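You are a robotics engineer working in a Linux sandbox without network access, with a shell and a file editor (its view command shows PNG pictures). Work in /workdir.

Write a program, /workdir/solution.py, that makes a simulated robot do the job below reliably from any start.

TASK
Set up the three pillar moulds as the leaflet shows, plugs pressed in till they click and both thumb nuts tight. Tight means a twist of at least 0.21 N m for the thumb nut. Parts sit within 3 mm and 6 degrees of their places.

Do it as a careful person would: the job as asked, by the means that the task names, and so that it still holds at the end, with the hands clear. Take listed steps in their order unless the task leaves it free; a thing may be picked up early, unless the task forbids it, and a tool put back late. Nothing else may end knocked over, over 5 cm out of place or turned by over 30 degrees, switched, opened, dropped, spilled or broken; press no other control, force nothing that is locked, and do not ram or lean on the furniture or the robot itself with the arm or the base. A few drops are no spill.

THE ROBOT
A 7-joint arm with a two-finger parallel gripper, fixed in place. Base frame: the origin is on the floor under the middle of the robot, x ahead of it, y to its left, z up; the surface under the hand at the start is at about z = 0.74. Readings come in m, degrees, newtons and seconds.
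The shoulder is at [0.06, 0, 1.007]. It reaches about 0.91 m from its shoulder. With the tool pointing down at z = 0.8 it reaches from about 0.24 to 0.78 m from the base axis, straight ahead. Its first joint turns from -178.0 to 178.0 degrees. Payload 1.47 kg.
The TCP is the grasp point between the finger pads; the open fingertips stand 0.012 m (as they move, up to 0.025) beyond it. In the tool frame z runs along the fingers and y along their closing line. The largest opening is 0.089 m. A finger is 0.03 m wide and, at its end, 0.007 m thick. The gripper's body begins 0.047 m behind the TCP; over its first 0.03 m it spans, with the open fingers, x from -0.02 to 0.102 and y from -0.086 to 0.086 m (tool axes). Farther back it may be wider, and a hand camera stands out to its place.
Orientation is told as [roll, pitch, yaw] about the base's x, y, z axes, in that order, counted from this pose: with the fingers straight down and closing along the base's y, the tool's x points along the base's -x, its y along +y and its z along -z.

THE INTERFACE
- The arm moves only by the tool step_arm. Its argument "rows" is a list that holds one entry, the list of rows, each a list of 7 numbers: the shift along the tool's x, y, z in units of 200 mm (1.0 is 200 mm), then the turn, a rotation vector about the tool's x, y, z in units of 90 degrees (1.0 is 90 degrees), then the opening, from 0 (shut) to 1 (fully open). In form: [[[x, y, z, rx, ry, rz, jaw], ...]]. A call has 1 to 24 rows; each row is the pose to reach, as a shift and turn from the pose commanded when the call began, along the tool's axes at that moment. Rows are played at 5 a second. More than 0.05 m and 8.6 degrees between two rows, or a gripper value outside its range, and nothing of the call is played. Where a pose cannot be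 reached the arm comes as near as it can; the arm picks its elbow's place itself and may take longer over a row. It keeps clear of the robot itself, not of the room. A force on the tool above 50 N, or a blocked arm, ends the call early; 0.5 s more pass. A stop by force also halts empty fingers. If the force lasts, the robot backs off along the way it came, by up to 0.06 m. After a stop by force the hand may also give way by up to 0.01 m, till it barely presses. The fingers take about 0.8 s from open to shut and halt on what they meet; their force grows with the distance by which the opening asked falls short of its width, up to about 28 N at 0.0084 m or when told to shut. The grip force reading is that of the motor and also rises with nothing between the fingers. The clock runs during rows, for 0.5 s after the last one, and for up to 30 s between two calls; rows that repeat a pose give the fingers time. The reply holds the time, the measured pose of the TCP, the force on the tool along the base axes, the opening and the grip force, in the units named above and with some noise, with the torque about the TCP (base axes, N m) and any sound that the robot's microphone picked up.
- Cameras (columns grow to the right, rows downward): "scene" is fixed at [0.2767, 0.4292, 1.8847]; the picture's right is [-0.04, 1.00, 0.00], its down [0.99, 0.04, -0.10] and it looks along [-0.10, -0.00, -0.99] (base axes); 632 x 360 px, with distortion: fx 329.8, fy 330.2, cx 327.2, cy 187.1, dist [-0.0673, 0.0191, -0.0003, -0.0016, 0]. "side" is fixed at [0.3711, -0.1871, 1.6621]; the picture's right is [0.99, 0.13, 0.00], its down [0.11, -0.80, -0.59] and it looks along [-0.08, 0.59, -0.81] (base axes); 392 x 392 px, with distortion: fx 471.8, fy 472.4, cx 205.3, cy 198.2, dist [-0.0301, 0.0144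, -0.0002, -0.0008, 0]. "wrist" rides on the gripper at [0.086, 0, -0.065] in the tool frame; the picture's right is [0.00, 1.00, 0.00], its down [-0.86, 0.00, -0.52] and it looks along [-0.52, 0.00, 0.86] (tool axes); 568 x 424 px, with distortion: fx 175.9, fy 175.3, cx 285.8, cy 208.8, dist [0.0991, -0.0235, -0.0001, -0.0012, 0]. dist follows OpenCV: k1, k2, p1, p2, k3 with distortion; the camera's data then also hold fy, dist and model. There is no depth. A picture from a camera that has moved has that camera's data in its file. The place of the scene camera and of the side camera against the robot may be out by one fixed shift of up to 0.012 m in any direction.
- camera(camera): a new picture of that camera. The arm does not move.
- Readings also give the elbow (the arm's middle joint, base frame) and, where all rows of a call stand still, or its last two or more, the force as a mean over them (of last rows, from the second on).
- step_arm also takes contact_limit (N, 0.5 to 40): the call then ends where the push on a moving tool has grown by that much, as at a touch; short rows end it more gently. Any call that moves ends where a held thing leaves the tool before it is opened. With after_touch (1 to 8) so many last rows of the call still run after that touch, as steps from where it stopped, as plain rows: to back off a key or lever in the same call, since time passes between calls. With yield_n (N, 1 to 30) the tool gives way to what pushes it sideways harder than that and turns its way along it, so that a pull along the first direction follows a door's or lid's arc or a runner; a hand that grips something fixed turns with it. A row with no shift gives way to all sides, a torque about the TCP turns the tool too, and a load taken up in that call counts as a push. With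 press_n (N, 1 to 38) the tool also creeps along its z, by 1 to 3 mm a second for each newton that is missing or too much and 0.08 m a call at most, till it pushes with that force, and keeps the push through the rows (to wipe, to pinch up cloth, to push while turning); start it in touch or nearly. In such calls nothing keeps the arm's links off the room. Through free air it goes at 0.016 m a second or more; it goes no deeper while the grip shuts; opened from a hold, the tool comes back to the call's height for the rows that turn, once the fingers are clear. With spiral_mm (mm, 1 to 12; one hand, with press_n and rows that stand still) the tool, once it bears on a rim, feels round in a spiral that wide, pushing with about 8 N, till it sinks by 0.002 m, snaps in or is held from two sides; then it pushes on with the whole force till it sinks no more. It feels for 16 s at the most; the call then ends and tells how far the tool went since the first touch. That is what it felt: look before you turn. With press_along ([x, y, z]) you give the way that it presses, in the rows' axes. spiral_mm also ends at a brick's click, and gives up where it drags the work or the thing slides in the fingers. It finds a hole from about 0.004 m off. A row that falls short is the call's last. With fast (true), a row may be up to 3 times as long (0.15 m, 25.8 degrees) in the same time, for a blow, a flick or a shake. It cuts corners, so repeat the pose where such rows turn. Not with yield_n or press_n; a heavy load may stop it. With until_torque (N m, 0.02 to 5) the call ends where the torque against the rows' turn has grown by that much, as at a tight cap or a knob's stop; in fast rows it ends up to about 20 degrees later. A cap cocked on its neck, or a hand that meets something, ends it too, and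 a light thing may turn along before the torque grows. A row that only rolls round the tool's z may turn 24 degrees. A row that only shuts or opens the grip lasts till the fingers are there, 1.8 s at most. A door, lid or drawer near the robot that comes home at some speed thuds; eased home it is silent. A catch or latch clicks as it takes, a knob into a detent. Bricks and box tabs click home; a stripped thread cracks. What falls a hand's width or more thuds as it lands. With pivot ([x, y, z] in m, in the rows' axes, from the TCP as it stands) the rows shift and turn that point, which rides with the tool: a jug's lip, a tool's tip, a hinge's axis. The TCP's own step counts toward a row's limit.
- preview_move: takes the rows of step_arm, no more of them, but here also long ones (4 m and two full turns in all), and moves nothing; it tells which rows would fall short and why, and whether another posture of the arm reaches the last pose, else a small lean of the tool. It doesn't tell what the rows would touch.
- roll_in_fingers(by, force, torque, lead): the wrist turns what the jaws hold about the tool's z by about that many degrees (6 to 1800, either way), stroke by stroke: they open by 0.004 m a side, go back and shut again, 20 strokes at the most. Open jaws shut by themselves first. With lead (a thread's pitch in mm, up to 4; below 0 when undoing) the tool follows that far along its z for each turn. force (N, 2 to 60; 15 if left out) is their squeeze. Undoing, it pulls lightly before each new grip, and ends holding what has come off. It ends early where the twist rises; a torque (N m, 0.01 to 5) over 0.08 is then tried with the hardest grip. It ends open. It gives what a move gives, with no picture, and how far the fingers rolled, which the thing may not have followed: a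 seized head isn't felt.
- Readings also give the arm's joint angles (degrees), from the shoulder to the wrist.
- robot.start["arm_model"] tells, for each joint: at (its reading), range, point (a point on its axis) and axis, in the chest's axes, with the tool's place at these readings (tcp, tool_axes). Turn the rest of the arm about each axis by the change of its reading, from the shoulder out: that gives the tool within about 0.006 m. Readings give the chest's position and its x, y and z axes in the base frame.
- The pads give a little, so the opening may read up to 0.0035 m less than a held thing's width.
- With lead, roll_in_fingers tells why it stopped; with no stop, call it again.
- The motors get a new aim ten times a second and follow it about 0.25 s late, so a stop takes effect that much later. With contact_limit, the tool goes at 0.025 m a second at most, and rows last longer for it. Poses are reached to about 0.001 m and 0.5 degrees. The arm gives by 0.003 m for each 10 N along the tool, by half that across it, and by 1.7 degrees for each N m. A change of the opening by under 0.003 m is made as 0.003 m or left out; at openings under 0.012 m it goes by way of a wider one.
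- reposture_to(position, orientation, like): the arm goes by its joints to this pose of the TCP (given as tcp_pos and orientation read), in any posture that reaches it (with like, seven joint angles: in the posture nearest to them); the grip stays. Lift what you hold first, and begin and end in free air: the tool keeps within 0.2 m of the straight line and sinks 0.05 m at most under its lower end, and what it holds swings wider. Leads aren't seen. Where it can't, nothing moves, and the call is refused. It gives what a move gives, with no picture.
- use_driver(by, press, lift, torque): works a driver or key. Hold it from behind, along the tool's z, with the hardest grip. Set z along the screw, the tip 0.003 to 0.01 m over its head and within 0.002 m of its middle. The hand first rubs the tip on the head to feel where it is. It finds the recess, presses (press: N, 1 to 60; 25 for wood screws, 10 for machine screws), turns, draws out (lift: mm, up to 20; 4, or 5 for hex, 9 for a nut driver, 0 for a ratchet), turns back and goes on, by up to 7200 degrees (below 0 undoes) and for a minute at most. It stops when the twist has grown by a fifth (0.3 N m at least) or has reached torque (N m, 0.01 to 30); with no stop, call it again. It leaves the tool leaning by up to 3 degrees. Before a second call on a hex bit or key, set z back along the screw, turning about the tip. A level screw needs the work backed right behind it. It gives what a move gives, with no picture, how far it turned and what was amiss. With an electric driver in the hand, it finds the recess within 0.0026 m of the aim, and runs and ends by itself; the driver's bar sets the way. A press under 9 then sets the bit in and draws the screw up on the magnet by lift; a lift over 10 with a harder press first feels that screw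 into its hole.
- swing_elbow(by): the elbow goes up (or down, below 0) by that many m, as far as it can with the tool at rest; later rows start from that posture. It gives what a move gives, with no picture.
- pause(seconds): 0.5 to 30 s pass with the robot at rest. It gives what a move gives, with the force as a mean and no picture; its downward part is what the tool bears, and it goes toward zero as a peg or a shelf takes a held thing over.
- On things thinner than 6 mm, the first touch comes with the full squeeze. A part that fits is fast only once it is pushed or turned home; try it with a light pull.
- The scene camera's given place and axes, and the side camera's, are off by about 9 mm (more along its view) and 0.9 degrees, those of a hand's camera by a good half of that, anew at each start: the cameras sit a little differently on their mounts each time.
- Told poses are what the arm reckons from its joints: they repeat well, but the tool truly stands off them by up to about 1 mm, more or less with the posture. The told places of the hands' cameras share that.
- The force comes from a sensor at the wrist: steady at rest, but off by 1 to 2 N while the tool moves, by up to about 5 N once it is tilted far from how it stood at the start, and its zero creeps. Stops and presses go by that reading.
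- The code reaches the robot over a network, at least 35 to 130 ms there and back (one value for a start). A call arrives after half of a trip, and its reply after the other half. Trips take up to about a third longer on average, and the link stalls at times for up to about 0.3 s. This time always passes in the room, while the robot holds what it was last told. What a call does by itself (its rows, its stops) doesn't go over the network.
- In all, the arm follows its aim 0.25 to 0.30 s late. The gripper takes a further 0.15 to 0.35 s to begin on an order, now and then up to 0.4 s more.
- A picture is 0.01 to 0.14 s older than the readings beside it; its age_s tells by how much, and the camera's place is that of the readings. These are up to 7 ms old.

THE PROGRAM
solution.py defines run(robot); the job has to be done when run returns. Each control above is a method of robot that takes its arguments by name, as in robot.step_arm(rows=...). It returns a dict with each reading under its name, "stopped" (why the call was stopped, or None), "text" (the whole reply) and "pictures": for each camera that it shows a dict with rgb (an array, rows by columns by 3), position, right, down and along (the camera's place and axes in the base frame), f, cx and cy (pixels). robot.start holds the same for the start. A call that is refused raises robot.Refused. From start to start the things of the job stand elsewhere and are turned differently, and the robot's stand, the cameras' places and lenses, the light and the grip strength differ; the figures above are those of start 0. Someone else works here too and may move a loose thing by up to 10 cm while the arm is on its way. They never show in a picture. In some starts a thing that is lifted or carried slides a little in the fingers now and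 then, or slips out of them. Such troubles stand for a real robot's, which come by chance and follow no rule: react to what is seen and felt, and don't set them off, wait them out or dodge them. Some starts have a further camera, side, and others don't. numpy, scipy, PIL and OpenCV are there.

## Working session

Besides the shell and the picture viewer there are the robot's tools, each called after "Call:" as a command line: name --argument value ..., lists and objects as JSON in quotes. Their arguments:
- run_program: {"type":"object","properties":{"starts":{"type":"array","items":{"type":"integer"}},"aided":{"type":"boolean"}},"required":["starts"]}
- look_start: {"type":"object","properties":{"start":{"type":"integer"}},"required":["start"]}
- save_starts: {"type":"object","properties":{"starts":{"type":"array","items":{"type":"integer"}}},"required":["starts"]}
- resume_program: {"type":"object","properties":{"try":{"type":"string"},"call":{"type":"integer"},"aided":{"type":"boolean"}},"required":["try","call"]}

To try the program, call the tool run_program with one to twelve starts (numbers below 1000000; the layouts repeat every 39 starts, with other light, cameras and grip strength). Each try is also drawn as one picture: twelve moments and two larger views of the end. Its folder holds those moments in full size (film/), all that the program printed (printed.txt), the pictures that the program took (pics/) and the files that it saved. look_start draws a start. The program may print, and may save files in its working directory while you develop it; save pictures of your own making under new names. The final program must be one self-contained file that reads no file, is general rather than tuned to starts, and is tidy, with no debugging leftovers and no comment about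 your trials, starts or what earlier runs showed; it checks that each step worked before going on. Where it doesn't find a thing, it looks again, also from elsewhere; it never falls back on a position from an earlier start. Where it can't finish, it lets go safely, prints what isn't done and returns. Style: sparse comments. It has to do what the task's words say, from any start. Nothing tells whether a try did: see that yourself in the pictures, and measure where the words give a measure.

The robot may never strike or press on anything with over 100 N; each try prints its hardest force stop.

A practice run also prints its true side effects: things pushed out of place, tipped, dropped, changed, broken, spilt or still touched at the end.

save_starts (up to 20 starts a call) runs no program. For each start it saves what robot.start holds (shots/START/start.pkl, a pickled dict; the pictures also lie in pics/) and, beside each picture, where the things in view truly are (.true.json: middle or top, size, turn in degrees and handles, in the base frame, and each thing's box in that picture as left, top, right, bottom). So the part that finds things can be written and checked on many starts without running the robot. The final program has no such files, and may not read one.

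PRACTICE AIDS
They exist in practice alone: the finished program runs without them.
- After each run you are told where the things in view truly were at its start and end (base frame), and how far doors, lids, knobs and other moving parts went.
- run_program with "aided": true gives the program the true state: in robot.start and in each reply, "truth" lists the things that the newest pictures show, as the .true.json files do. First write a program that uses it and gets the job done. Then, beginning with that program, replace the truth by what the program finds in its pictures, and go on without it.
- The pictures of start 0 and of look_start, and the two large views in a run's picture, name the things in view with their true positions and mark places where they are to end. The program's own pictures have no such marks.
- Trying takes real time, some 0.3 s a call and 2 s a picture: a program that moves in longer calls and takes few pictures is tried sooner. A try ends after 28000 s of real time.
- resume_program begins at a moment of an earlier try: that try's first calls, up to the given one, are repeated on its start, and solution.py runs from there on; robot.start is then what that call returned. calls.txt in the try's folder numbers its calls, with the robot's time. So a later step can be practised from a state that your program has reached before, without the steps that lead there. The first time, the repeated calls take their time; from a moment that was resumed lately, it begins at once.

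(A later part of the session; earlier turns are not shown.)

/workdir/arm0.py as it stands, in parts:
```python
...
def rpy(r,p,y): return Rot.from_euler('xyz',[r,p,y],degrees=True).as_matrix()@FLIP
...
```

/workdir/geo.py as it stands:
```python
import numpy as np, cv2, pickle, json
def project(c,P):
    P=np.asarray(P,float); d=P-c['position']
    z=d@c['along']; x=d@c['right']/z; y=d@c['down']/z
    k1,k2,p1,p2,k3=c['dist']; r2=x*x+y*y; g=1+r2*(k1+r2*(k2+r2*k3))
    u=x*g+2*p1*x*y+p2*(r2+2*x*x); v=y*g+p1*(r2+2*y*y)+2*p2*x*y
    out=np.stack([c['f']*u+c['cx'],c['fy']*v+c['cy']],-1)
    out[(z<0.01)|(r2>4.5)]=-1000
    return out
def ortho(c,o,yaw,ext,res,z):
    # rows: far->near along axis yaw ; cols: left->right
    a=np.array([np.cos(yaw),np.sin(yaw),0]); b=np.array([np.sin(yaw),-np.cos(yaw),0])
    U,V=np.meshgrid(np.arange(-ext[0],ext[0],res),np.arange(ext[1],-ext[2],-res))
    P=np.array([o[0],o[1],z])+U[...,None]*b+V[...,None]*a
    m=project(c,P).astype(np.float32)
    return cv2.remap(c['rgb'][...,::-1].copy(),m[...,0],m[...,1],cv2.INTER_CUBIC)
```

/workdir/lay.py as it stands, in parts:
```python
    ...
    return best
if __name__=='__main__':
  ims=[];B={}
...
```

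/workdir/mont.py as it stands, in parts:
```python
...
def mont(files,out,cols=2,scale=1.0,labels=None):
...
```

View /workdir/v/a.png

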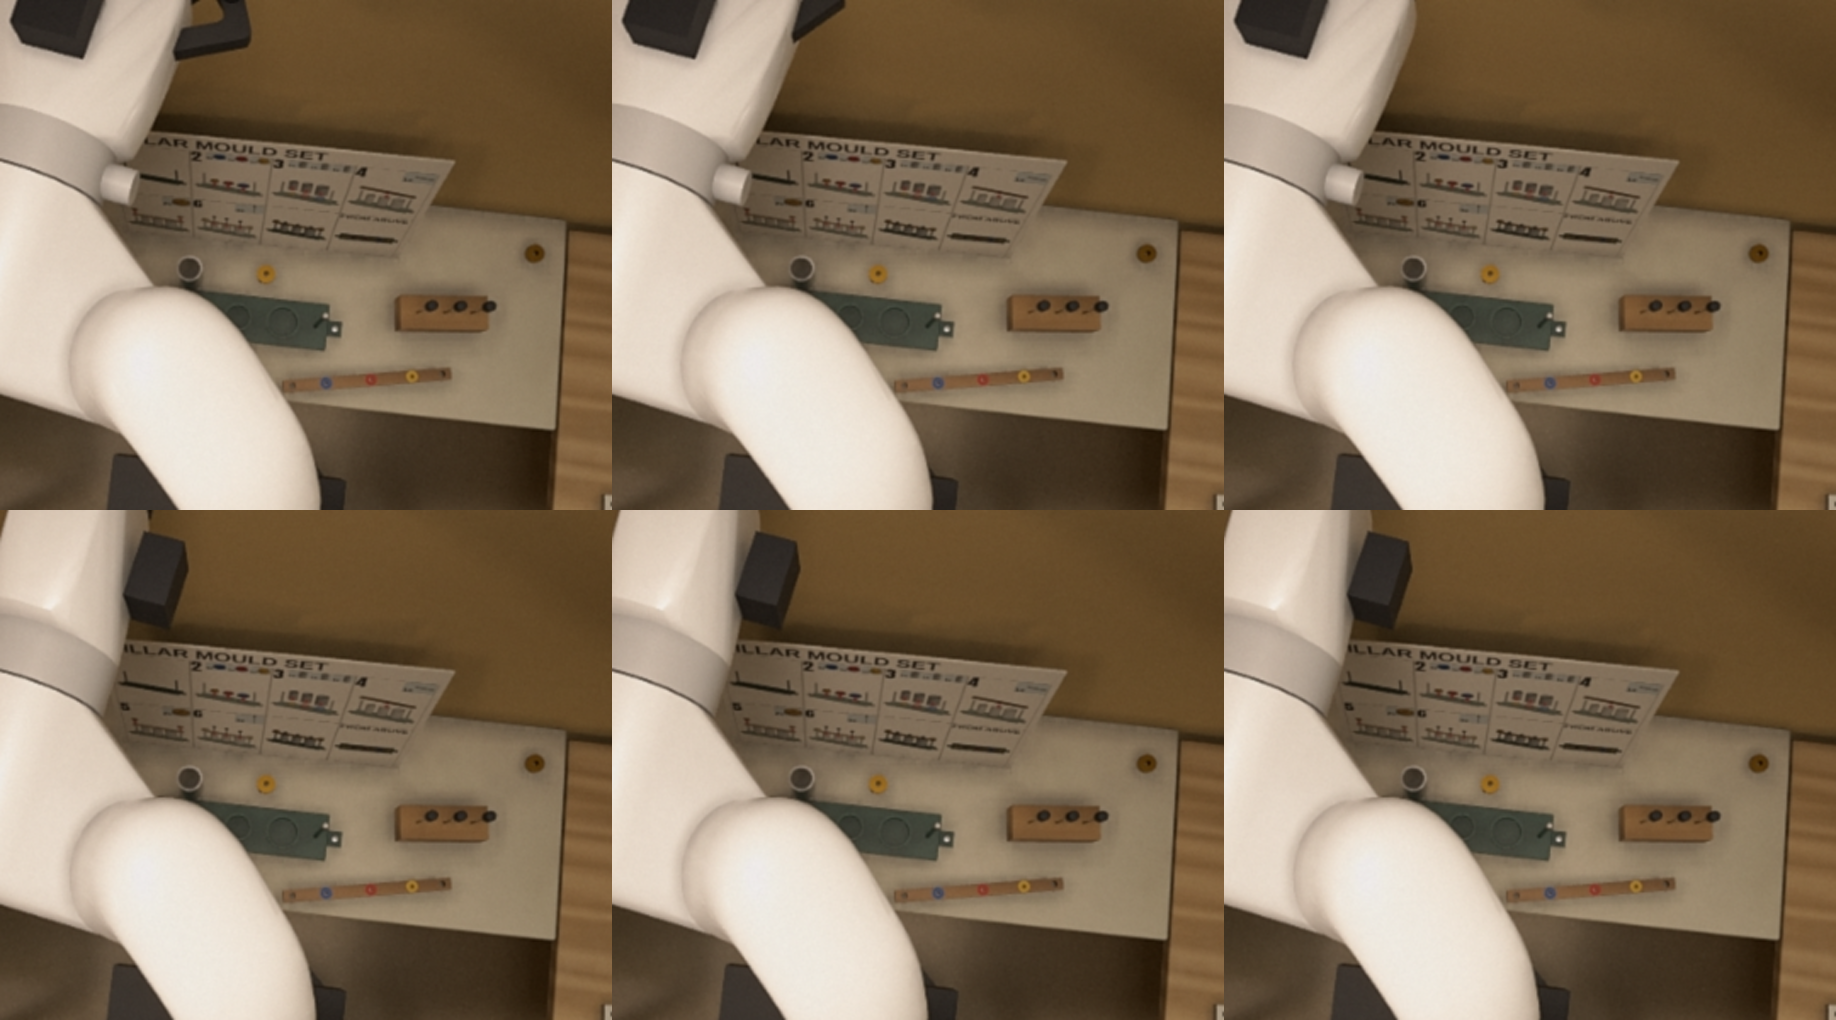

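```bash
cd /workdir; grep "^ t " runs/006_start9/printed.txt | sed 's/F \[.*stop/stop/' | cut -c1-260; sed -n 3,18p runs/006_start9/printed.txt; python3 - <<'E'
from geo import *; from mont import mont
L=pickle.load(open('runs/005_start9/exp2.pkl','rb'))
print({k:v for k,v in L[0][2].items() if k!='pictures'})
g=[ortho(o['pictures'][c],(0.383,0.041),0,(0.16,0.05,0.05),0.00035,0.756) for t,c,o in L if t=='base']
mont([g[i] for i in (1,2,3,5,6,9)],'v/a1.png',2,1)
L=pickle.load(open('runs/006_start9/exp3.pkl','rb'))
g=[o['pictures'][c]['rgb'][...,::-1] for t,c,o in L if t=='grip']
mont([g[i] for i in (0,2,3,5)],'v/a2.png',2,1.2)
E
```

```text
 t 3.0 p [0.3601, 0.0295, 1.0504] o [0.2, 0.3, -90.3] stop None q [48, -42, -30, 133, -19, 84, -62] 
 t 4.1 p [0.3601, 0.0295, 1.0498] o [0.1, 0.2, -90.0] stop None q [30, -37, -18, 134, -10, 81, -72] {'out of reach, approached as far as the arm can': 'row 1'}
 t 7.3 p [0.3605, 0.3993, 0.9992] o [0.0, -0.1, -60.1] stop None q [49, 4, 3, 106, 0, 69, -66] 
 t 11.4 p [0.3608, -0.351, 1.0019] o [-0.2, -0.3, -90.1] stop None q [32, -13, -76, 113, -14, 70, -127] 
 t 13.2 p [0.3298, -0.1467, 0.8513] o [-0.2, -0.5, -90.1] stop None q [16, -29, -47, 157, -29, 47, -95] 
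 t 15.3 p [0.3298, -0.1465, 1.0012] o [-0.2, -0.3, -90.1] stop None q [16, -42, -34, 140, -23, 77, -95] 
 t 17.5 p [0.3601, 0.0303, 1.0001] o [-0.6, -0.1, -29.9] stop None q [41, -39, -28, 141, -18, 76, -125] 
 t 21.7 p [0.3602, 0.0298, 0.9999] o [0.0, -0.3, -170.0] stop None q [8, -34, -2, 142, -1, 72, -3] 
 t 24.9 p [0.3604, 0.03, 0.9998] o [0.2, 0.1, 90.1] stop None q [-13, -36, 15, 142, 9, 73, 86] 
 t 27.1 p [0.3601, 0.0297, 0.9996] o [0.0, 0.2, 29.8] stop None q [-23, -38, 23, 142, 14, 74, 141] 
 t 29.3 p [0.3605, 0.3002, 0.9994] o [0.3, 0.4, 90.3] stop None q [-6, -14, 47, 121, 10, 69, 125] 
 t 34.0 p [0.3311, 0.221, 1.379] o [31.6, -89.7, 58.3] stop None q [2, -38, -5, 123, 86, 91, 94] 
 t 36.0 p [0.3316, 0.221, 1.3794] o [28.2, -89.7, 61.7] stop None q [3, -38, -5, 123, 86, 91, 94] {'mean force': [0.45, 0.18, -0.02]}
 t 38.6 p [0.3316, 0.221, 1.3794] o [28.4, -89.7, 61.5] stop None q [3, -38, -5, 123, 86, 91, 94] {'mean force': [0.41, 0.24, -0.06]}
 t 41.4 p [0.3316, 0.221, 1.3794] o [28.5, -89.7, 61.5] stop None q [3, -38, -5, 123, 86, 91, 94] {'mean force': [0.43, 0.29, -0.08]}
 t 44.5 p [0.3308, 0.2213, 1.3795] o [89.7, -9.2, 0.2] stop None q [1, -38, -4, 123, 86, 92, 175] {'out of reach, approached as far as the arm can': 'row 12 (row 12: joint 7 at its end (1 is at the shoulder); short by 0.0 m and 9.0 degrees)'}
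 t 45.9 p [0.331, 0.221, 1.3787] o [89.9, -9.0, -0.1] stop None q [-6, -38, 0, 123, 90, 96, 175] {'out of reach, approached as far as the arm can': 'row 1 (row 1: joint 7 at its end (1 is at the shoulder); short by 0.0 m and 4.0 degrees)'}
 t 47.2 p [0.3322, 0.221, 1.3779] o [89.9, -9.0, 0.0] stop None q [-9, -37, 1, 123, 91, 98, 175] {'out of reach, approached as far as the arm can': 'row 1 (row 1: joint 7 at its end (1 is at the shoulder); short by 0.001 m and 4.0 degrees)'}
time_s: 4.1
tcp_pos: [0.3601, 0.0295, 1.0498]
orientation: [0.1, 0.2, -90.0]
contact_force: [0.1, -0.4, 0.1]
wrist_torque: [0.04, 0.02, -0.01]
grip_width: 0.0888
gripper_force: 0.0
joint angles: [30.5, -37.4, -18.3, 134.3, -10.9, 81.7, -72.6]
elbow: [-0.0509, -0.0849, 1.27]
out of reach, approached as far as the arm can: row 1
chest position: [-0.0002, -0.0002, 1.007]
chest axes: [[1.0, 0.0, 0.0], [0.0, 1.0, 0.0001], [0.0, -0.0001, 1.0]]
 t 7.3 p [0.3605, 0.3993, 0.9992] o [0.0, -0.1, -60.1] F [0.1, 0.0, -0.1] T [0.0, 0.01, 0.0] w 0.0888 gf 0.1 stop None q [49, 4, 3, 106, 0, 69, -66] 
 t 11.4 p [0.3608, -0.351, 1.0019] o [-0.2, -0.3, -90.1] F [0.0, -0.1, -0.2] T [0.01, 0.0, 0.0] w 0.0888 gf 0.0 stop None q [32, -13, -76, 113, -14, 70, -127] 
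 t 13.2 p [0.3298, -0.1467, 0.8513] o [-0.2, -0.5, -90.1] F [0.3, 0.3, 0.1] T [-0.05, 0.05, 0.0] w 0.0888 gf 0.1 stop None q [16, -29, -47, 157, -29, 47, -95] 
 t 15.3 p [0.3298, -0.1465, 1.0012] o [-0.2, -0.3, -90.1] F [-0.1, -0.1, 0.0] T [0.02, -0.01, 0.0] w 0.0888 gf 0.0 stop None q [16, -42, -34, 140, -23, 77, -95] 
{'stopped': None, 'text': 'taken', 'taken': ''}
```

View /workdir/v/a1.png

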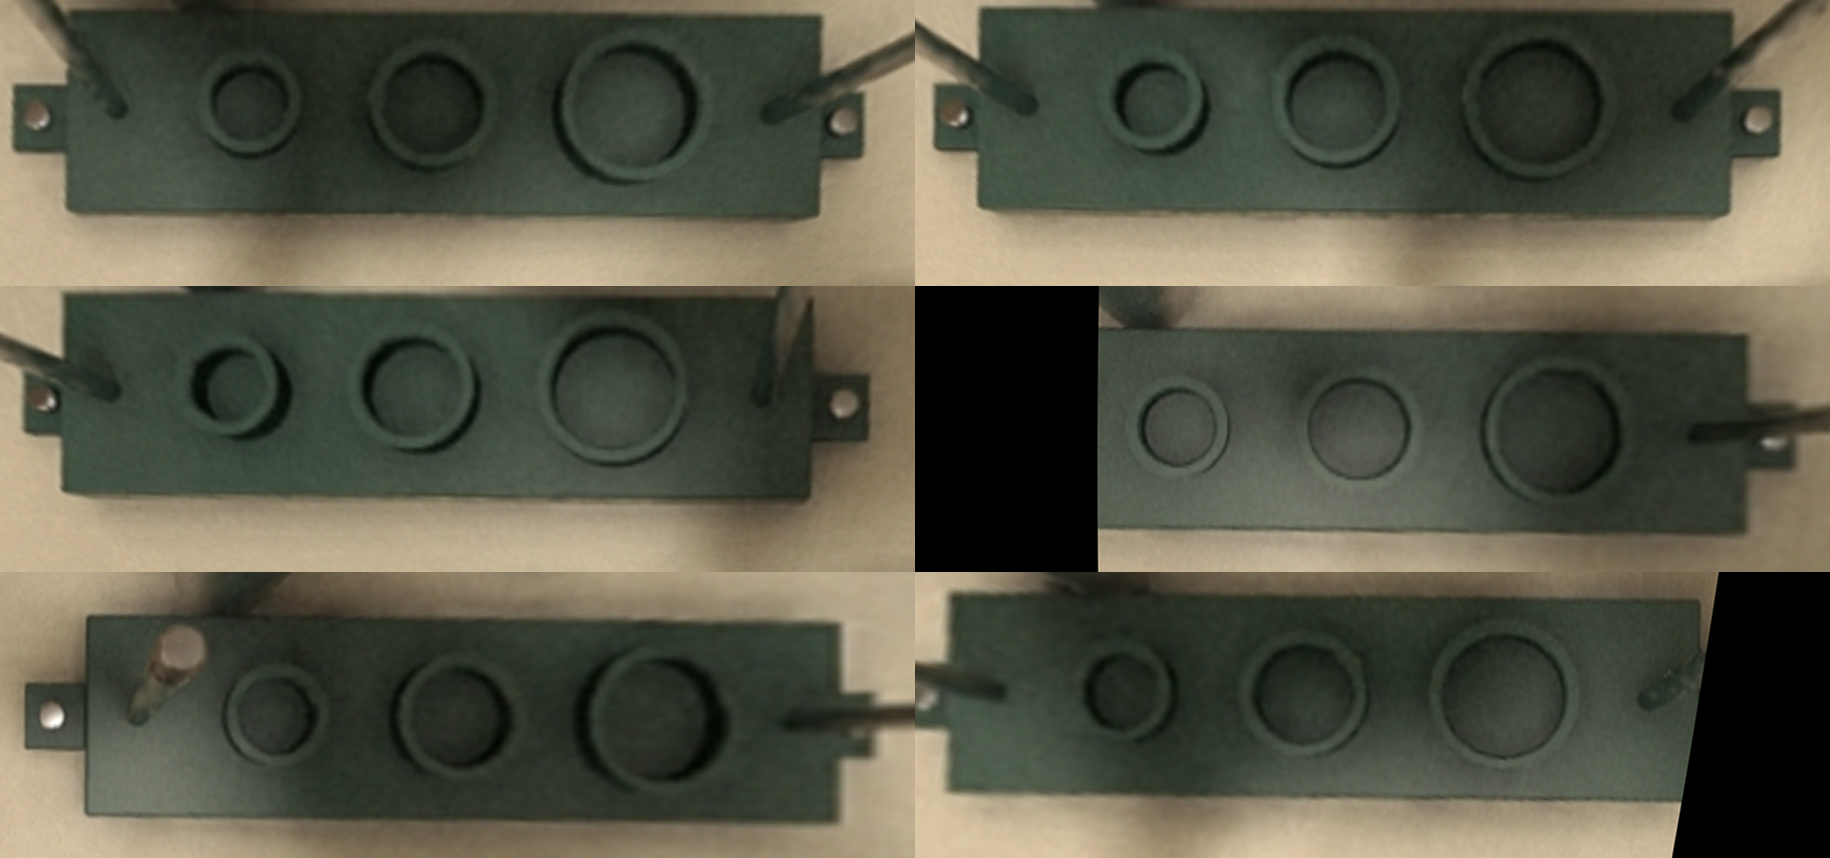

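View /workdir/v/a2.png

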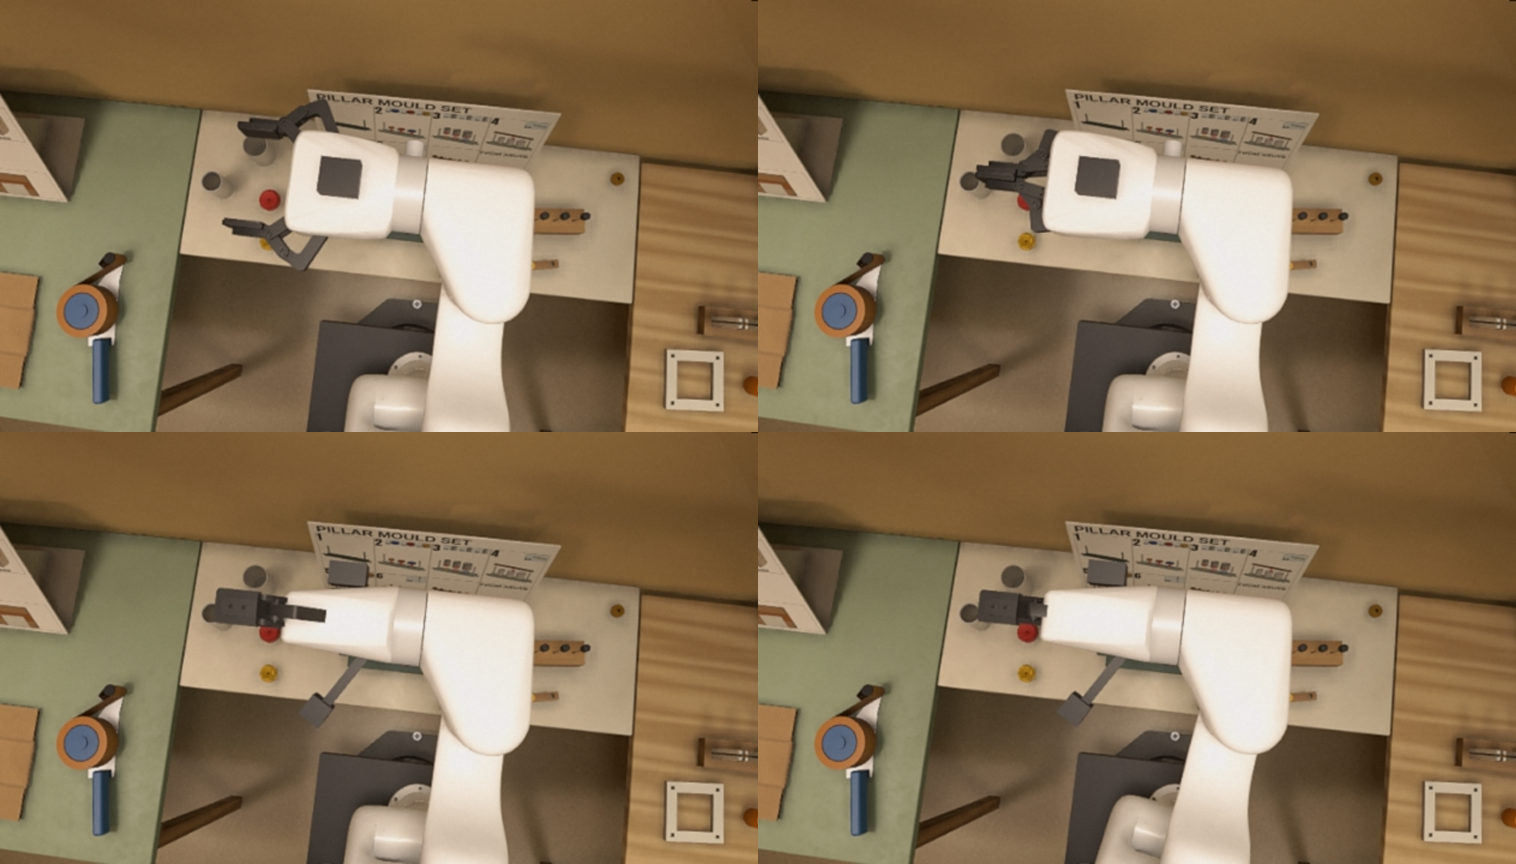

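```bash
cd /workdir; python3 - <<'E'
from geo import *; from mont import mont
from arm0 import rpy
L=pickle.load(open('runs/006_start9/exp3.pkl','rb'))
P=[([0.3316, 0.221, 1.3794],[28.2, -89.7, 61.7])]*3+[([0.3308, 0.2213, 1.3795],[89.7, -9.2, 0.2]),([0.331, 0.221, 1.3787],[89.9, -9.0, -0.1]),([0.3322, 0.221, 1.3779],[89.9, -9.0, 0.0])]
ims=[]
for i in (0,1,2,3):
    c=L[i][2]['pictures']['scene']; p,o=P[i]; R=rpy(*o)
    res=0.0004
    Z,Y=np.meshgrid(np.arange(0.04,-0.30,-res),np.arange(-0.12,0.12,res))
    ax=R[:,1] if i<3 else R[:,0]
    Q=np.array(p)+Z[...,None]*R[:,2]+Y[...,None]*ax
    m=project(c,Q).astype(np.float32)
    im=cv2.remap(c['rgb'][...,::-1].copy(),m[...,0],m[...,1],cv2.INTER_CUBIC)
    for z in range(40,-300,-20):
        x=int((0.04-z/1000)/res); cv2.line(im,(x,0),(x,600),(255,255,0) if z==0 else (200,120,0),1); cv2.putText(im,str(z),(x,12),0,0.4,(0,255,255),1)
    for y in range(-120,120,20):
        r=int((y/1000+0.12)/res); cv2.line(im,(0,r),(850,r),(255,255,0) if y==0 else (200,120,0),1); cv2.putText(im,str(y),(0,r),0,0.4,(0,255,255),1)
    ims.append(im)
mont(ims,'v/a2.png',2,1)
E
```

```text
(no output)
```

View /workdir/v/a2.png

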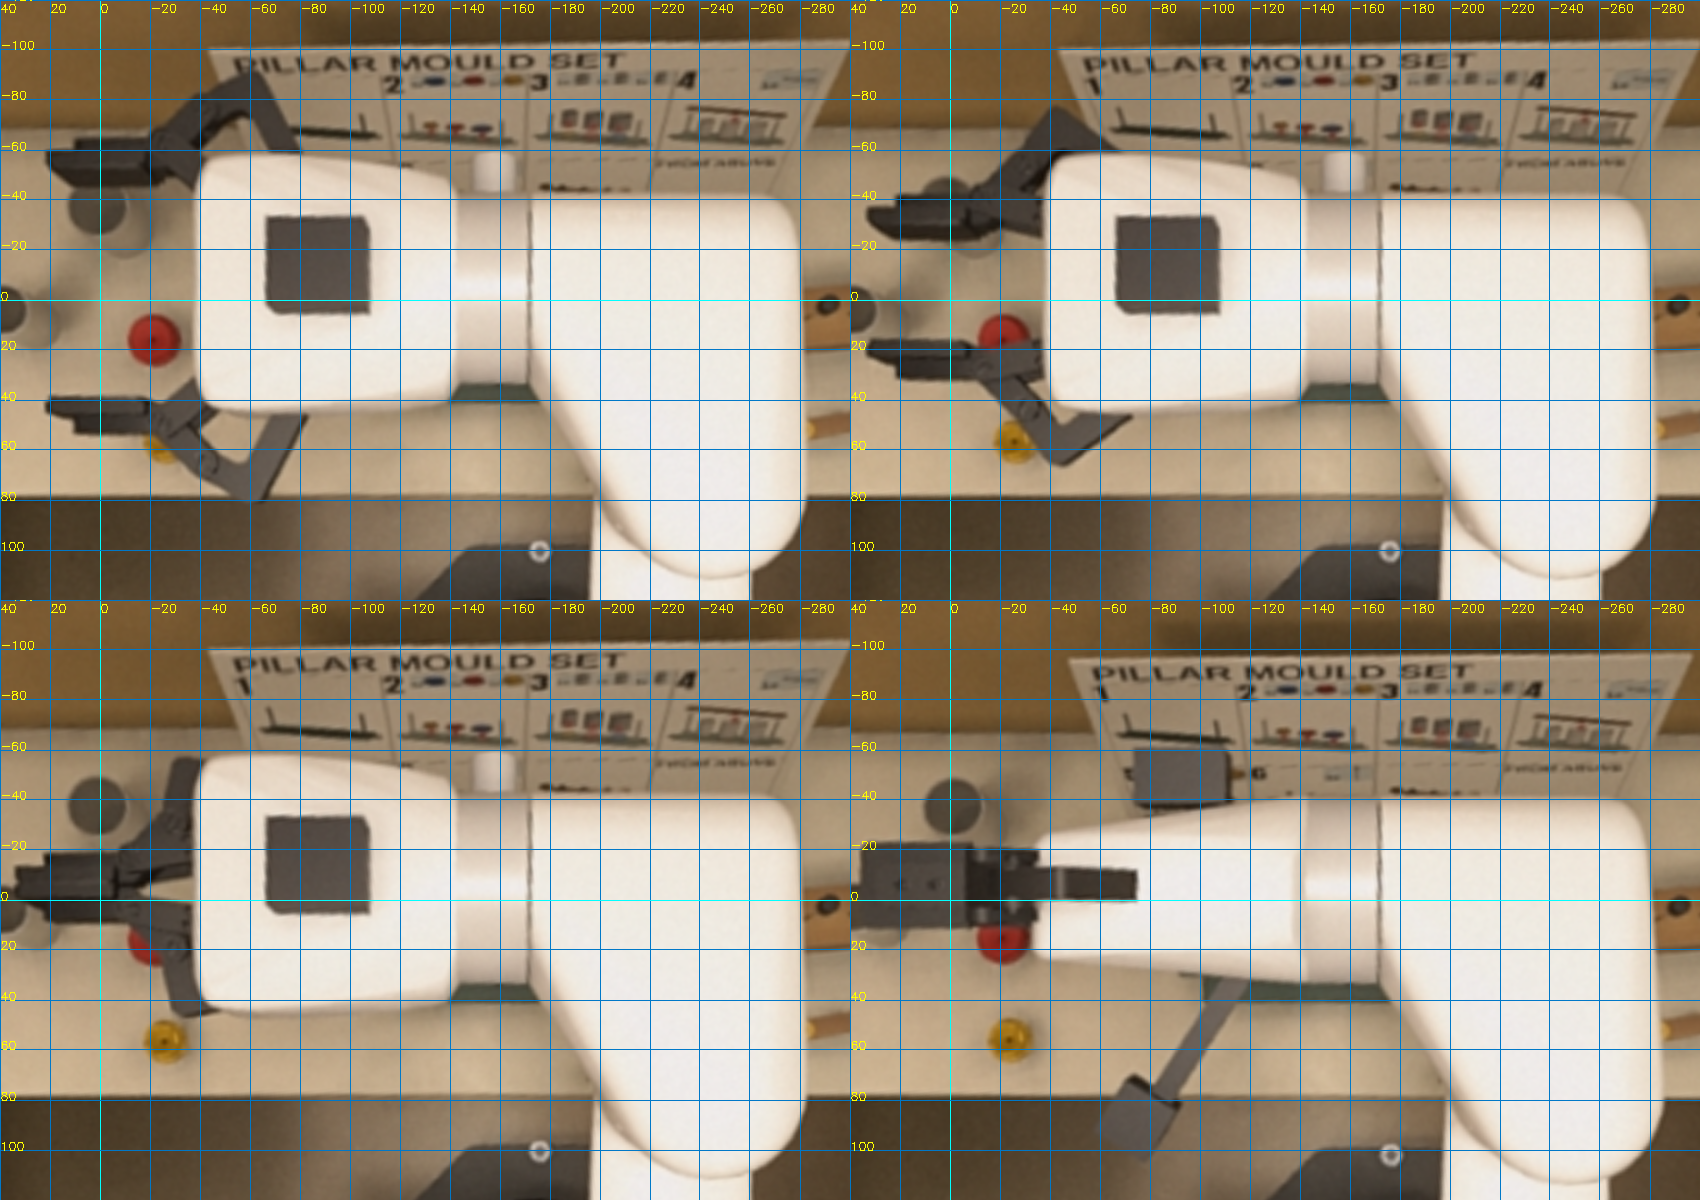

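```bash
cd /workdir; cat > fitlib.py <<'E'
import numpy as np, cv2, pickle
from scipy.spatial.transform import Rotation as Rot
from scipy.optimize import least_squares
class V:
    def __init__(s,c):
        s.c=c; s.p0=np.array(c['position'],float)
        u,_,vt=np.linalg.svd(np.stack([c['right'],c['down'],c['along']],1)); s.R0=u@vt
        s.rgb=c['rgb']; s.img=cv2.GaussianBlur(c['rgb'].astype(np.float32),(0,0),0.6); s.set(np.zeros(6))
    def set(s,m):
        s.p=s.p0+s.R0@m[:3]; s.R=s.R0@Rot.from_rotvec(m[3:6]).as_matrix(); return s
    def proj(s,P):
        c=s.c; d=(P-s.p)@s.R; z=np.maximum(d[...,2],1e-3); x=d[...,0]/z; y=d[...,1]/z
        k1,k2,p1,p2,k3=c['dist']; r2=np.minimum(x*x+y*y,4.5); g=1+r2*(k1+r2*(k2+r2*k3))
        return np.stack([c['f']*(x*g+2*p1*x*y+p2*(r2+2*x*x))+c['cx'],c['fy']*(y*g+p1*(r2+2*y*y)+2*p2*x*y)+c['cy']],-1)
    def sample(s,uv):
        uv=uv.astype(np.float32); return cv2.remap(s.img,uv[...,0],uv[...,1],cv2.INTER_LINEAR)
def edges(v,P,N,rng,sign):
    # N: 3D outward direction offsets; sign +1: brighter outside; 0: any
    uv=v.proj(P); t=v.proj(P+N[0]*1e-4)-uv; o=v.proj(P+N[1]*1e-4)-uv
    n=np.stack([t[:,1],-t[:,0]],1); n/=np.linalg.norm(n,axis=1)[:,None]+1e-12; n*=np.sign((n*o).sum(1))[:,None]
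    s=np.arange(-rng-1,rng+1.01,0.25); tt=np.stack([-n[:,1],n[:,0]],1)
    pr=sum(v.sample(uv[:,None]+s[None,:,None]*n[:,None]+k*tt[:,None]) for k in (-1,0,1))/3
    d=(pr[:,6:]-pr[:,:-6]); s=s[3:-3]
    g=np.where(sign[:,None]==0,np.linalg.norm(d,axis=2),d.sum(2)/1.73*sign[:,None])
    i=np.clip(g.argmax(1),1,len(s)-2); k=np.arange(len(P)); a,b,c=g[k,i-1],g[k,i],g[k,i+1]
    off=s[i]+0.25*np.clip(0.5*(a-c)/(a-2*b+c-1e-9),-1,1)
    h,w=v.rgb.shape[:2]
    ok=(uv[:,0]>8)&(uv[:,0]<w-8)&(uv[:,1]>8)&(uv[:,1]<h-8)&(b>5)&(i>1)&(i<len(s)-2)
    return uv+off[:,None]*n,n,ok,b
def fit(views,x0,model,free,rngs,mount=True,verbose=False):
    x=dict(x0)
    for rng in rngs:
        obs=[]
        for v in views:
            if mount: v.set(np.array([x['m%d'%i] for i in range(6)]))
            P,T,O,S,vis=model(x,v); q,n,ok,b=edges(v,P,(T,O),rng,S); obs.append((q,n,ok&vis,x.copy()))
        def res(z):
            y=dict(x); y.update(zip(free,z*1e-3)); out=[]
            for v,(q,n,ok,_) in zip(views,obs):
                if mount: v.set(np.array([y['m%d'%i] for i in range(6)]))
                out.append(((v.proj(model(y,v)[0])-q)*n).sum(1)[ok])
            return np.concatenate(out)
        r=least_squares(res,np.array([x[k] for k in free])*1e3,loss='cauchy',f_scale=max(0.25,rng/6),diff_step=None,max_nfev=12)
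        x.update(zip(free,r.x*1e-3)); e=res(r.x)
        if verbose: print(rng,len(e),np.median(abs(e)).round(3))
    sd=np.sqrt(np.diag(np.linalg.pinv(r.jac.T@r.jac)))*0.3
    return x,dict(zip(free,sd)),obs
def draw(v,P,sc=3,col=(0,255,255),im=None):
    if im is None: im=cv2.resize(v.rgb[...,::-1],None,fx=sc,fy=sc,interpolation=cv2.INTER_CUBIC)
    for u in v.proj(P):
        if abs(u).max()<2000: cv2.circle(im,(int((u[0]+.5)*sc),int((u[1]+.5)*sc)),1,col,-1)
    return im
def circle(c,r,n=40):
    a=np.arange(n)*2*np.pi/n; O=np.stack([np.cos(a),np.sin(a),0*a],1); T=np.stack([-np.sin(a),np.cos(a),0*a],1)
    return np.asarray(c)+r*O,T,O
E
cat > fitbase.py <<'E'
from fitlib import *; from mont import mont
L=pickle.load(open('runs/005_start9/exp2.pkl','rb'))+pickle.load(open('runs/004_start9/exp1.pkl','rb'))
W=[(t,V(o['pictures'][c])) for t,c,o in L if c=='wrist']
views=[v for t,v in W if t=='base']+[v for t,v in W if t=='bar'][:5]+[v for t,v in W if t==''][5:9]
def model(x,v,rings=True):
    c,s=np.cos(x['yaw']),np.sin(x['yaw']); R=np.array([[s,c,0],[-c,s,0],[0,0,1]]); o=np.array([x['x'],x['y'],x['z']])
    cam=(v.p0-o)@R; out=[]
    for ax,sg,n in ((1,1,50),(1,-1,50),(0,1,24),(0,-1,24)):
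        h=(x['a'],x['b']); t=np.linspace(-.96,.96,n); P=np.zeros((n,3)); P[:,ax]=sg*h[ax]; P[:,1-ax]=t*h[1-ax]
        vis=cam[ax]*sg>(.131,.035)[ax]
        P[:,2]=0 if vis else x['h']; T=np.zeros((n,3)); T[:,1-ax]=1; O=np.zeros((n,3)); O[:,ax]=sg
        out.append((P,T,O,np.ones(n),(abs(t)>0.45)|(ax==1)))
    if x['full']:
      for k in range(3):
        for r,sg in (('ri',-1),('ro',1)):
            P,T,O=circle([x['s%d'%k],0,x['hr']],x[r+'%d'%k])
            d=cam-P; d/=np.linalg.norm(d,axis=1)[:,None]
            out.append((P,T,O*sg,-np.ones(40),(d*O*sg).sum(1)>0.25))
      for k in ('pl','pr'):
        P,T,O=circle([x[k],0,x['hp']],x['rp'],16); out.append((P,T,O,np.zeros(16),np.ones(16,bool)*(cam[2]>.15)))
    P,T,O,S,vis=[np.concatenate(z) for z in zip(*out)]
    return P@R.T+o,T@R.T,O@R.T,S,vis
x=dict(x=.383,y=.041,z=.74,yaw=0.,a=.131,b=.035,h=.016,full=0,s0=-.067,s1=-.005,s2=.065,hr=.022,ri0=.013,ri1=.017,ri2=.021,ro0=.017,ro1=.021,ro2=.025,pl=-.113,pr=.113,hp=.13,rp=.004,**{'m%d'%i:0. for i in range(6)})
M=['m%d'%i for i in range(6)]
x,sd,obs=fit(views,x,model,M+['x','y','yaw'],(14,10,6),verbose=True)
x,sd,obs=fit(views,x,model,M+['x','y','z','yaw','a','b','h'],(4,3,2),verbose=True)
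print({k:(round(x[k]*1e3,2),round(sd[k],2)) for k in sd})
x['full']=1
pickle.dump(x,open('x9.pkl','wb'))
mont([draw(views[i],model(x,views[i])[0],1.6) for i in (2,6,12,16)],'v/a2.png',2,1)
E
python3 fitbase.py
```

```text
14 2054 0.675
10 2173 0.645
6 2165 0.562
4 2122 0.201
3 2118 0.189
2 2084 0.184
{'m0': (np.float64(0.6), np.float64(0.08)), 'm1': (np.float64(-11.35), np.float64(0.25)), 'm2': (np.float64(2.9), np.float64(0.26)), 'm3': (np.float64(1.14), np.float64(0.38)), 'm4': (np.float64(11.36), np.float64(0.29)), 'm5': (np.float64(-6.87), np.float64(0.19)), 'x': (np.float64(384.7), np.float64(0.03)), 'y': (np.float64(50.06), np.float64(0.04)), 'z': (np.float64(740.61), np.float64(0.37)), 'yaw': (np.float64(1.72), np.float64(0.3)), 'a': (np.float64(129.63), np.float64(0.04)), 'b': (np.float64(34.68), np.float64(0.03)), 'h': (np.float64(10.43), np.float64(0.12))}
```

View /workdir/v/a2.png

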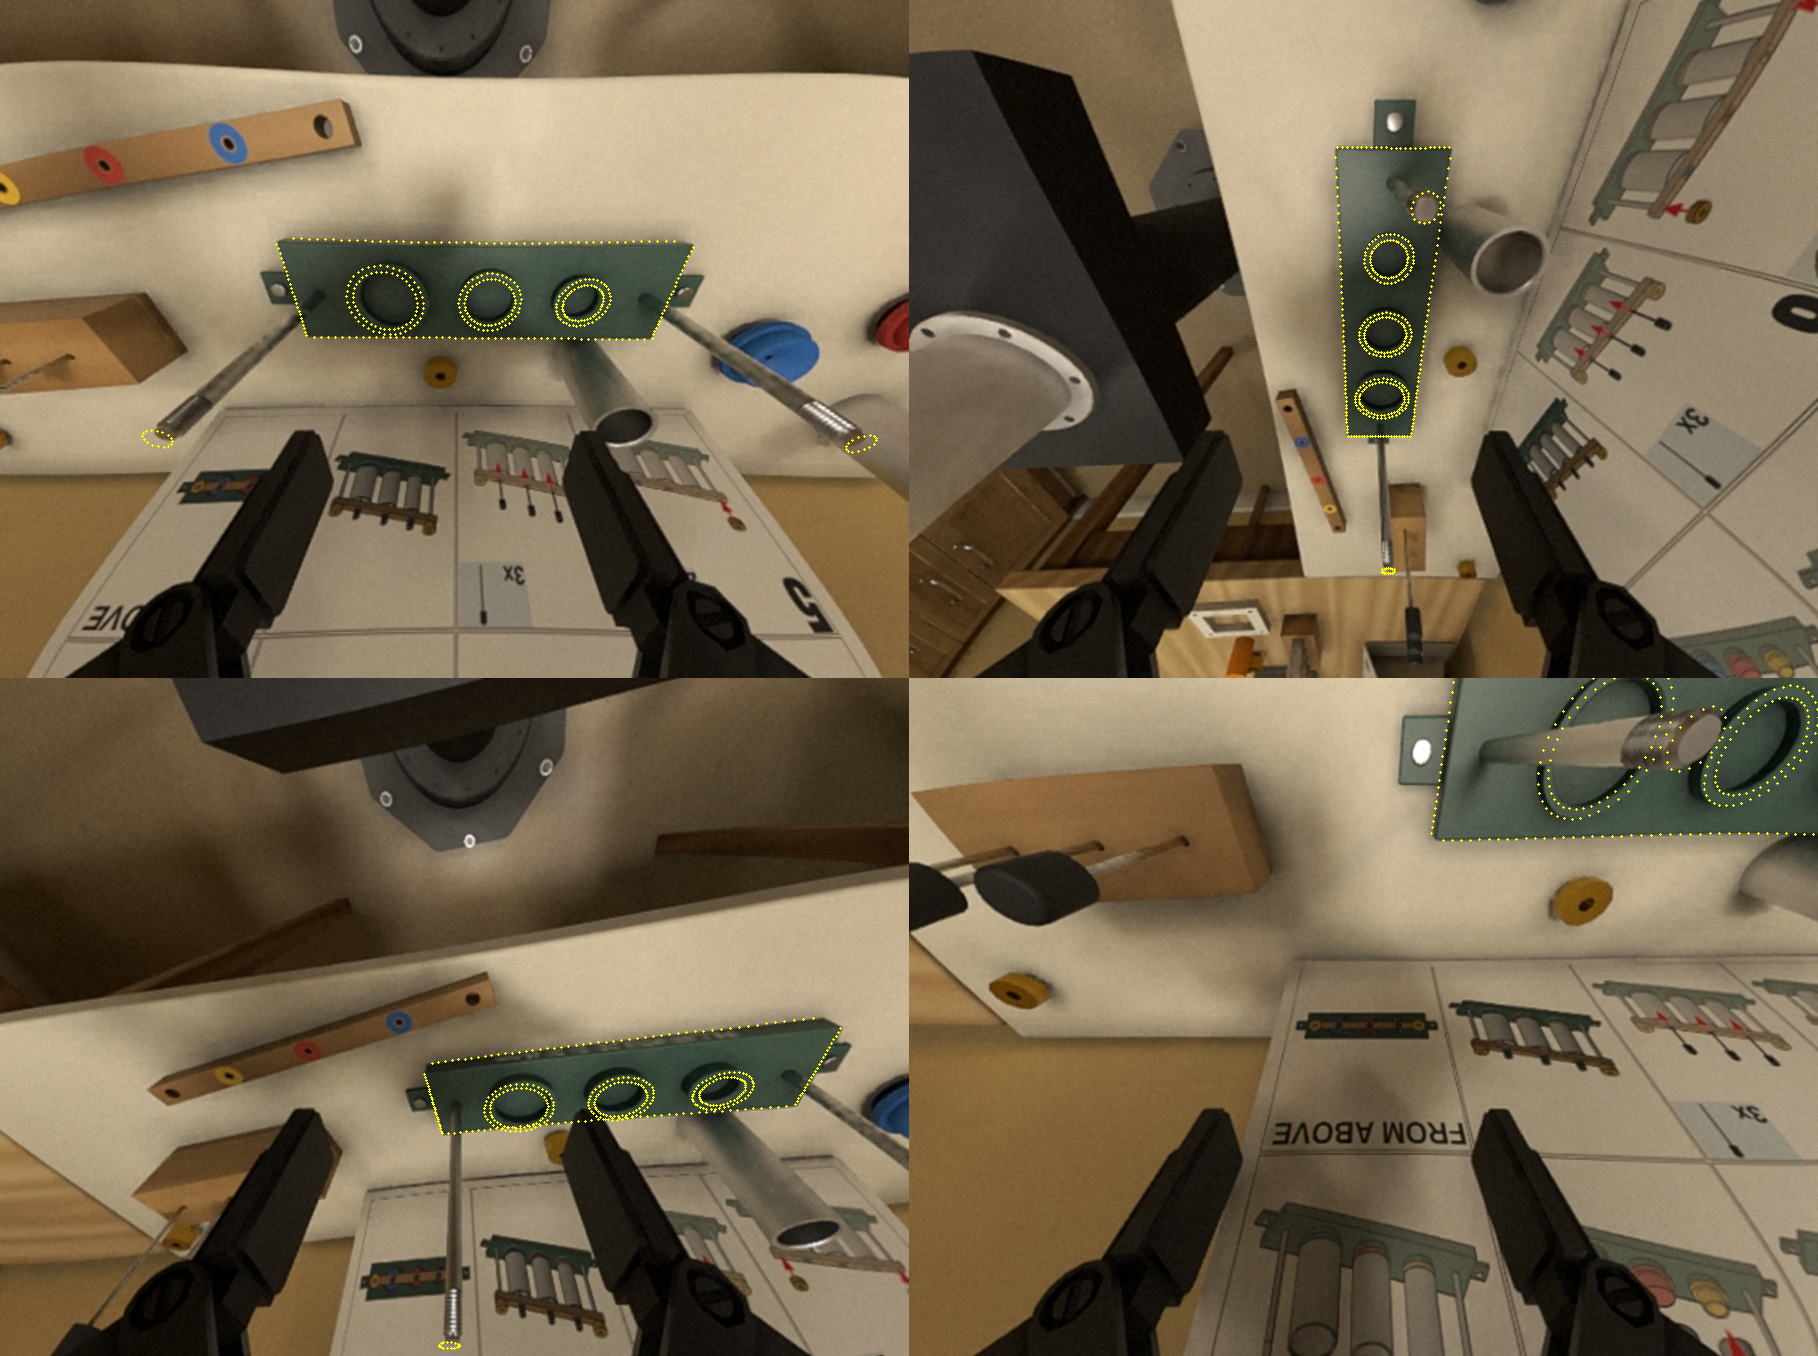

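```bash
cd /workdir; cat >> fitbase.py <<'E'
x.update(hr=.017,hp=.1255)
G=['s0','s1','s2','hr','ri0','ri1','ri2','ro0','ro1','ro2','pl','pr','hp','rp']
x,sd,obs=fit(views,x,model,G,(3,2,2),verbose=True)
x,sd,obs=fit(views,x,model,G+M+['x','y','z','yaw','a','b','h'],(2,1.5),verbose=True)
print({k:(float(round(x[k]*1e3,2)),float(round(sd[k],2))) for k in sd})
pickle.dump(x,open('x9.pkl','wb'))
E
python3 fitbase.py | tail -2
cat > fitparts.py <<'E'
from fitlib import *; from mont import mont; from geo import ortho
L=pickle.load(open('runs/005_start9/exp2.pkl','rb'))+pickle.load(open('runs/004_start9/exp1.pkl','rb'))
W=[(t,V(o['pictures'][c])) for t,c,o in L if c=='wrist']
x9=pickle.load(open('x9.pkl','rb')); m=np.array([x9['m%d'%i] for i in range(6)])
for t,v in W: v.set(m)
base=[v for t,v in W if t=='base']; plug=[v for t,v in W if t=='plug']; bar=[v for t,v in W if t=='bar']; ex1=[v for t,v in W if t=='']
def plane(v,o,a,b,ea,eb,res,grid=0.005):
    A,B=np.meshgrid(np.arange(ea[0],ea[1],res),np.arange(eb[1],eb[0],-res))
    im=v.sample(v.proj(np.array(o)+A[...,None]*a+B[...,None]*b))[...,::-1]
    im=np.clip(im*1.3,0,255).astype(np.uint8).copy()
    for g in np.arange(np.ceil(ea[0]/grid)*grid,ea[1],grid):
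        u=int((g-ea[0])/res); cv2.line(im,(u,0),(u,8),(255,255,0),1); im[::4,u]=(255,200,0)
        if round(g/grid)%2==0: cv2.putText(im,'%d'%round(g*1e3),(u,20),0,0.4,(255,255,255),1)
    for g in np.arange(np.ceil(eb[0]/grid)*grid,eb[1],grid):
        u=min(int((eb[1]-g)/res),im.shape[0]-1); im[u,::4]=(255,200,0); cv2.putText(im,'%d'%round(g*1e3),(0,u),0,0.4,(255,255,255),1)
    return im
def side(v,c,ea,eb,res):
    d=np.array([c[0],c[1],0])-v.p; d[2]=0; d/=np.linalg.norm(d)
    return plane(v,[c[0],c[1],.74],np.array([d[1],-d[0],0]),np.array([0,0,1.]),ea,eb,res)
if __name__=='__main__':
    y=np.radians(101); a=np.array([np.cos(y),np.sin(y),0]); b=np.array([-a[1],a[0],0])
    A=[plane(v,[.313,-.146,.754],a,b,(-.13,.13),(-.014,.014),0.00015) for v in (bar[1],bar[2],bar[4],base[3])]
    B=[side(plug[3],(.405,.354),(-.03,.03),(-.005,.04),0.00014),side(plug[3],(.432,.264),(-.03,.03),(-.005,.04),0.00014),side(bar[5],(.417,-.206),(-.03,.03),(.09,.135),0.00014),side(bar[1],(.385,-.0625),(-.03,.03),(.09,.135),0.00014)]
    B=np.hstack(B); A=np.vstack(A); w=min(A.shape[1],B.shape[1])
    C=np.hstack([plane(v,[c[0],c[1],z],np.array([0,-1.,0]),np.array([1.,0,0]),(-.03,.03),(-.03,.03),0.00014) for v,c,z in ((plug[2],(.316,.344),.765),(ex1[8],(.432,.264),.765),(ex1[6],(.455,.02),.755),(ex1[7],(.439,.131),.82))])
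    cv2.imwrite('v/a2.png',np.vstack([A[:,:w],B[:,:w],C[:,:w]]))
E
python3 fitparts.py
```

```text
1.5 3469 0.186
{'s0': (-65.8, 0.08), 's1': (-5.16, 0.06), 's2': (61.75, 0.06), 'hr': (18.16, 0.12), 'ri0': (12.49, 0.07), 'ri1': (16.33, 0.06), 'ri2': (20.47, 0.07), 'ro0': (16.38, 0.08), 'ro1': (20.47, 0.08), 'ro2': (24.44, 0.07), 'pl': (-111.97, 0.07), 'pr': (111.7, 0.06), 'hp': (126.65, 0.1), 'rp': (3.84, 0.02), 'm0': (0.6, 0.05), 'm1': (-10.67, 0.16), 'm2': (2.27, 0.2), 'm3': (1.97, 0.2), 'm4': (11.25, 0.2), 'm5': (-6.7, 0.14), 'x': (384.64, 0.03), 'y': (50.02, 0.04), 'z': (741.7, 0.27), 'yaw': (1.43, 0.2), 'a': (129.59, 0.05), 'b': (34.7, 0.03), 'h': (10.24, 0.13)}
```

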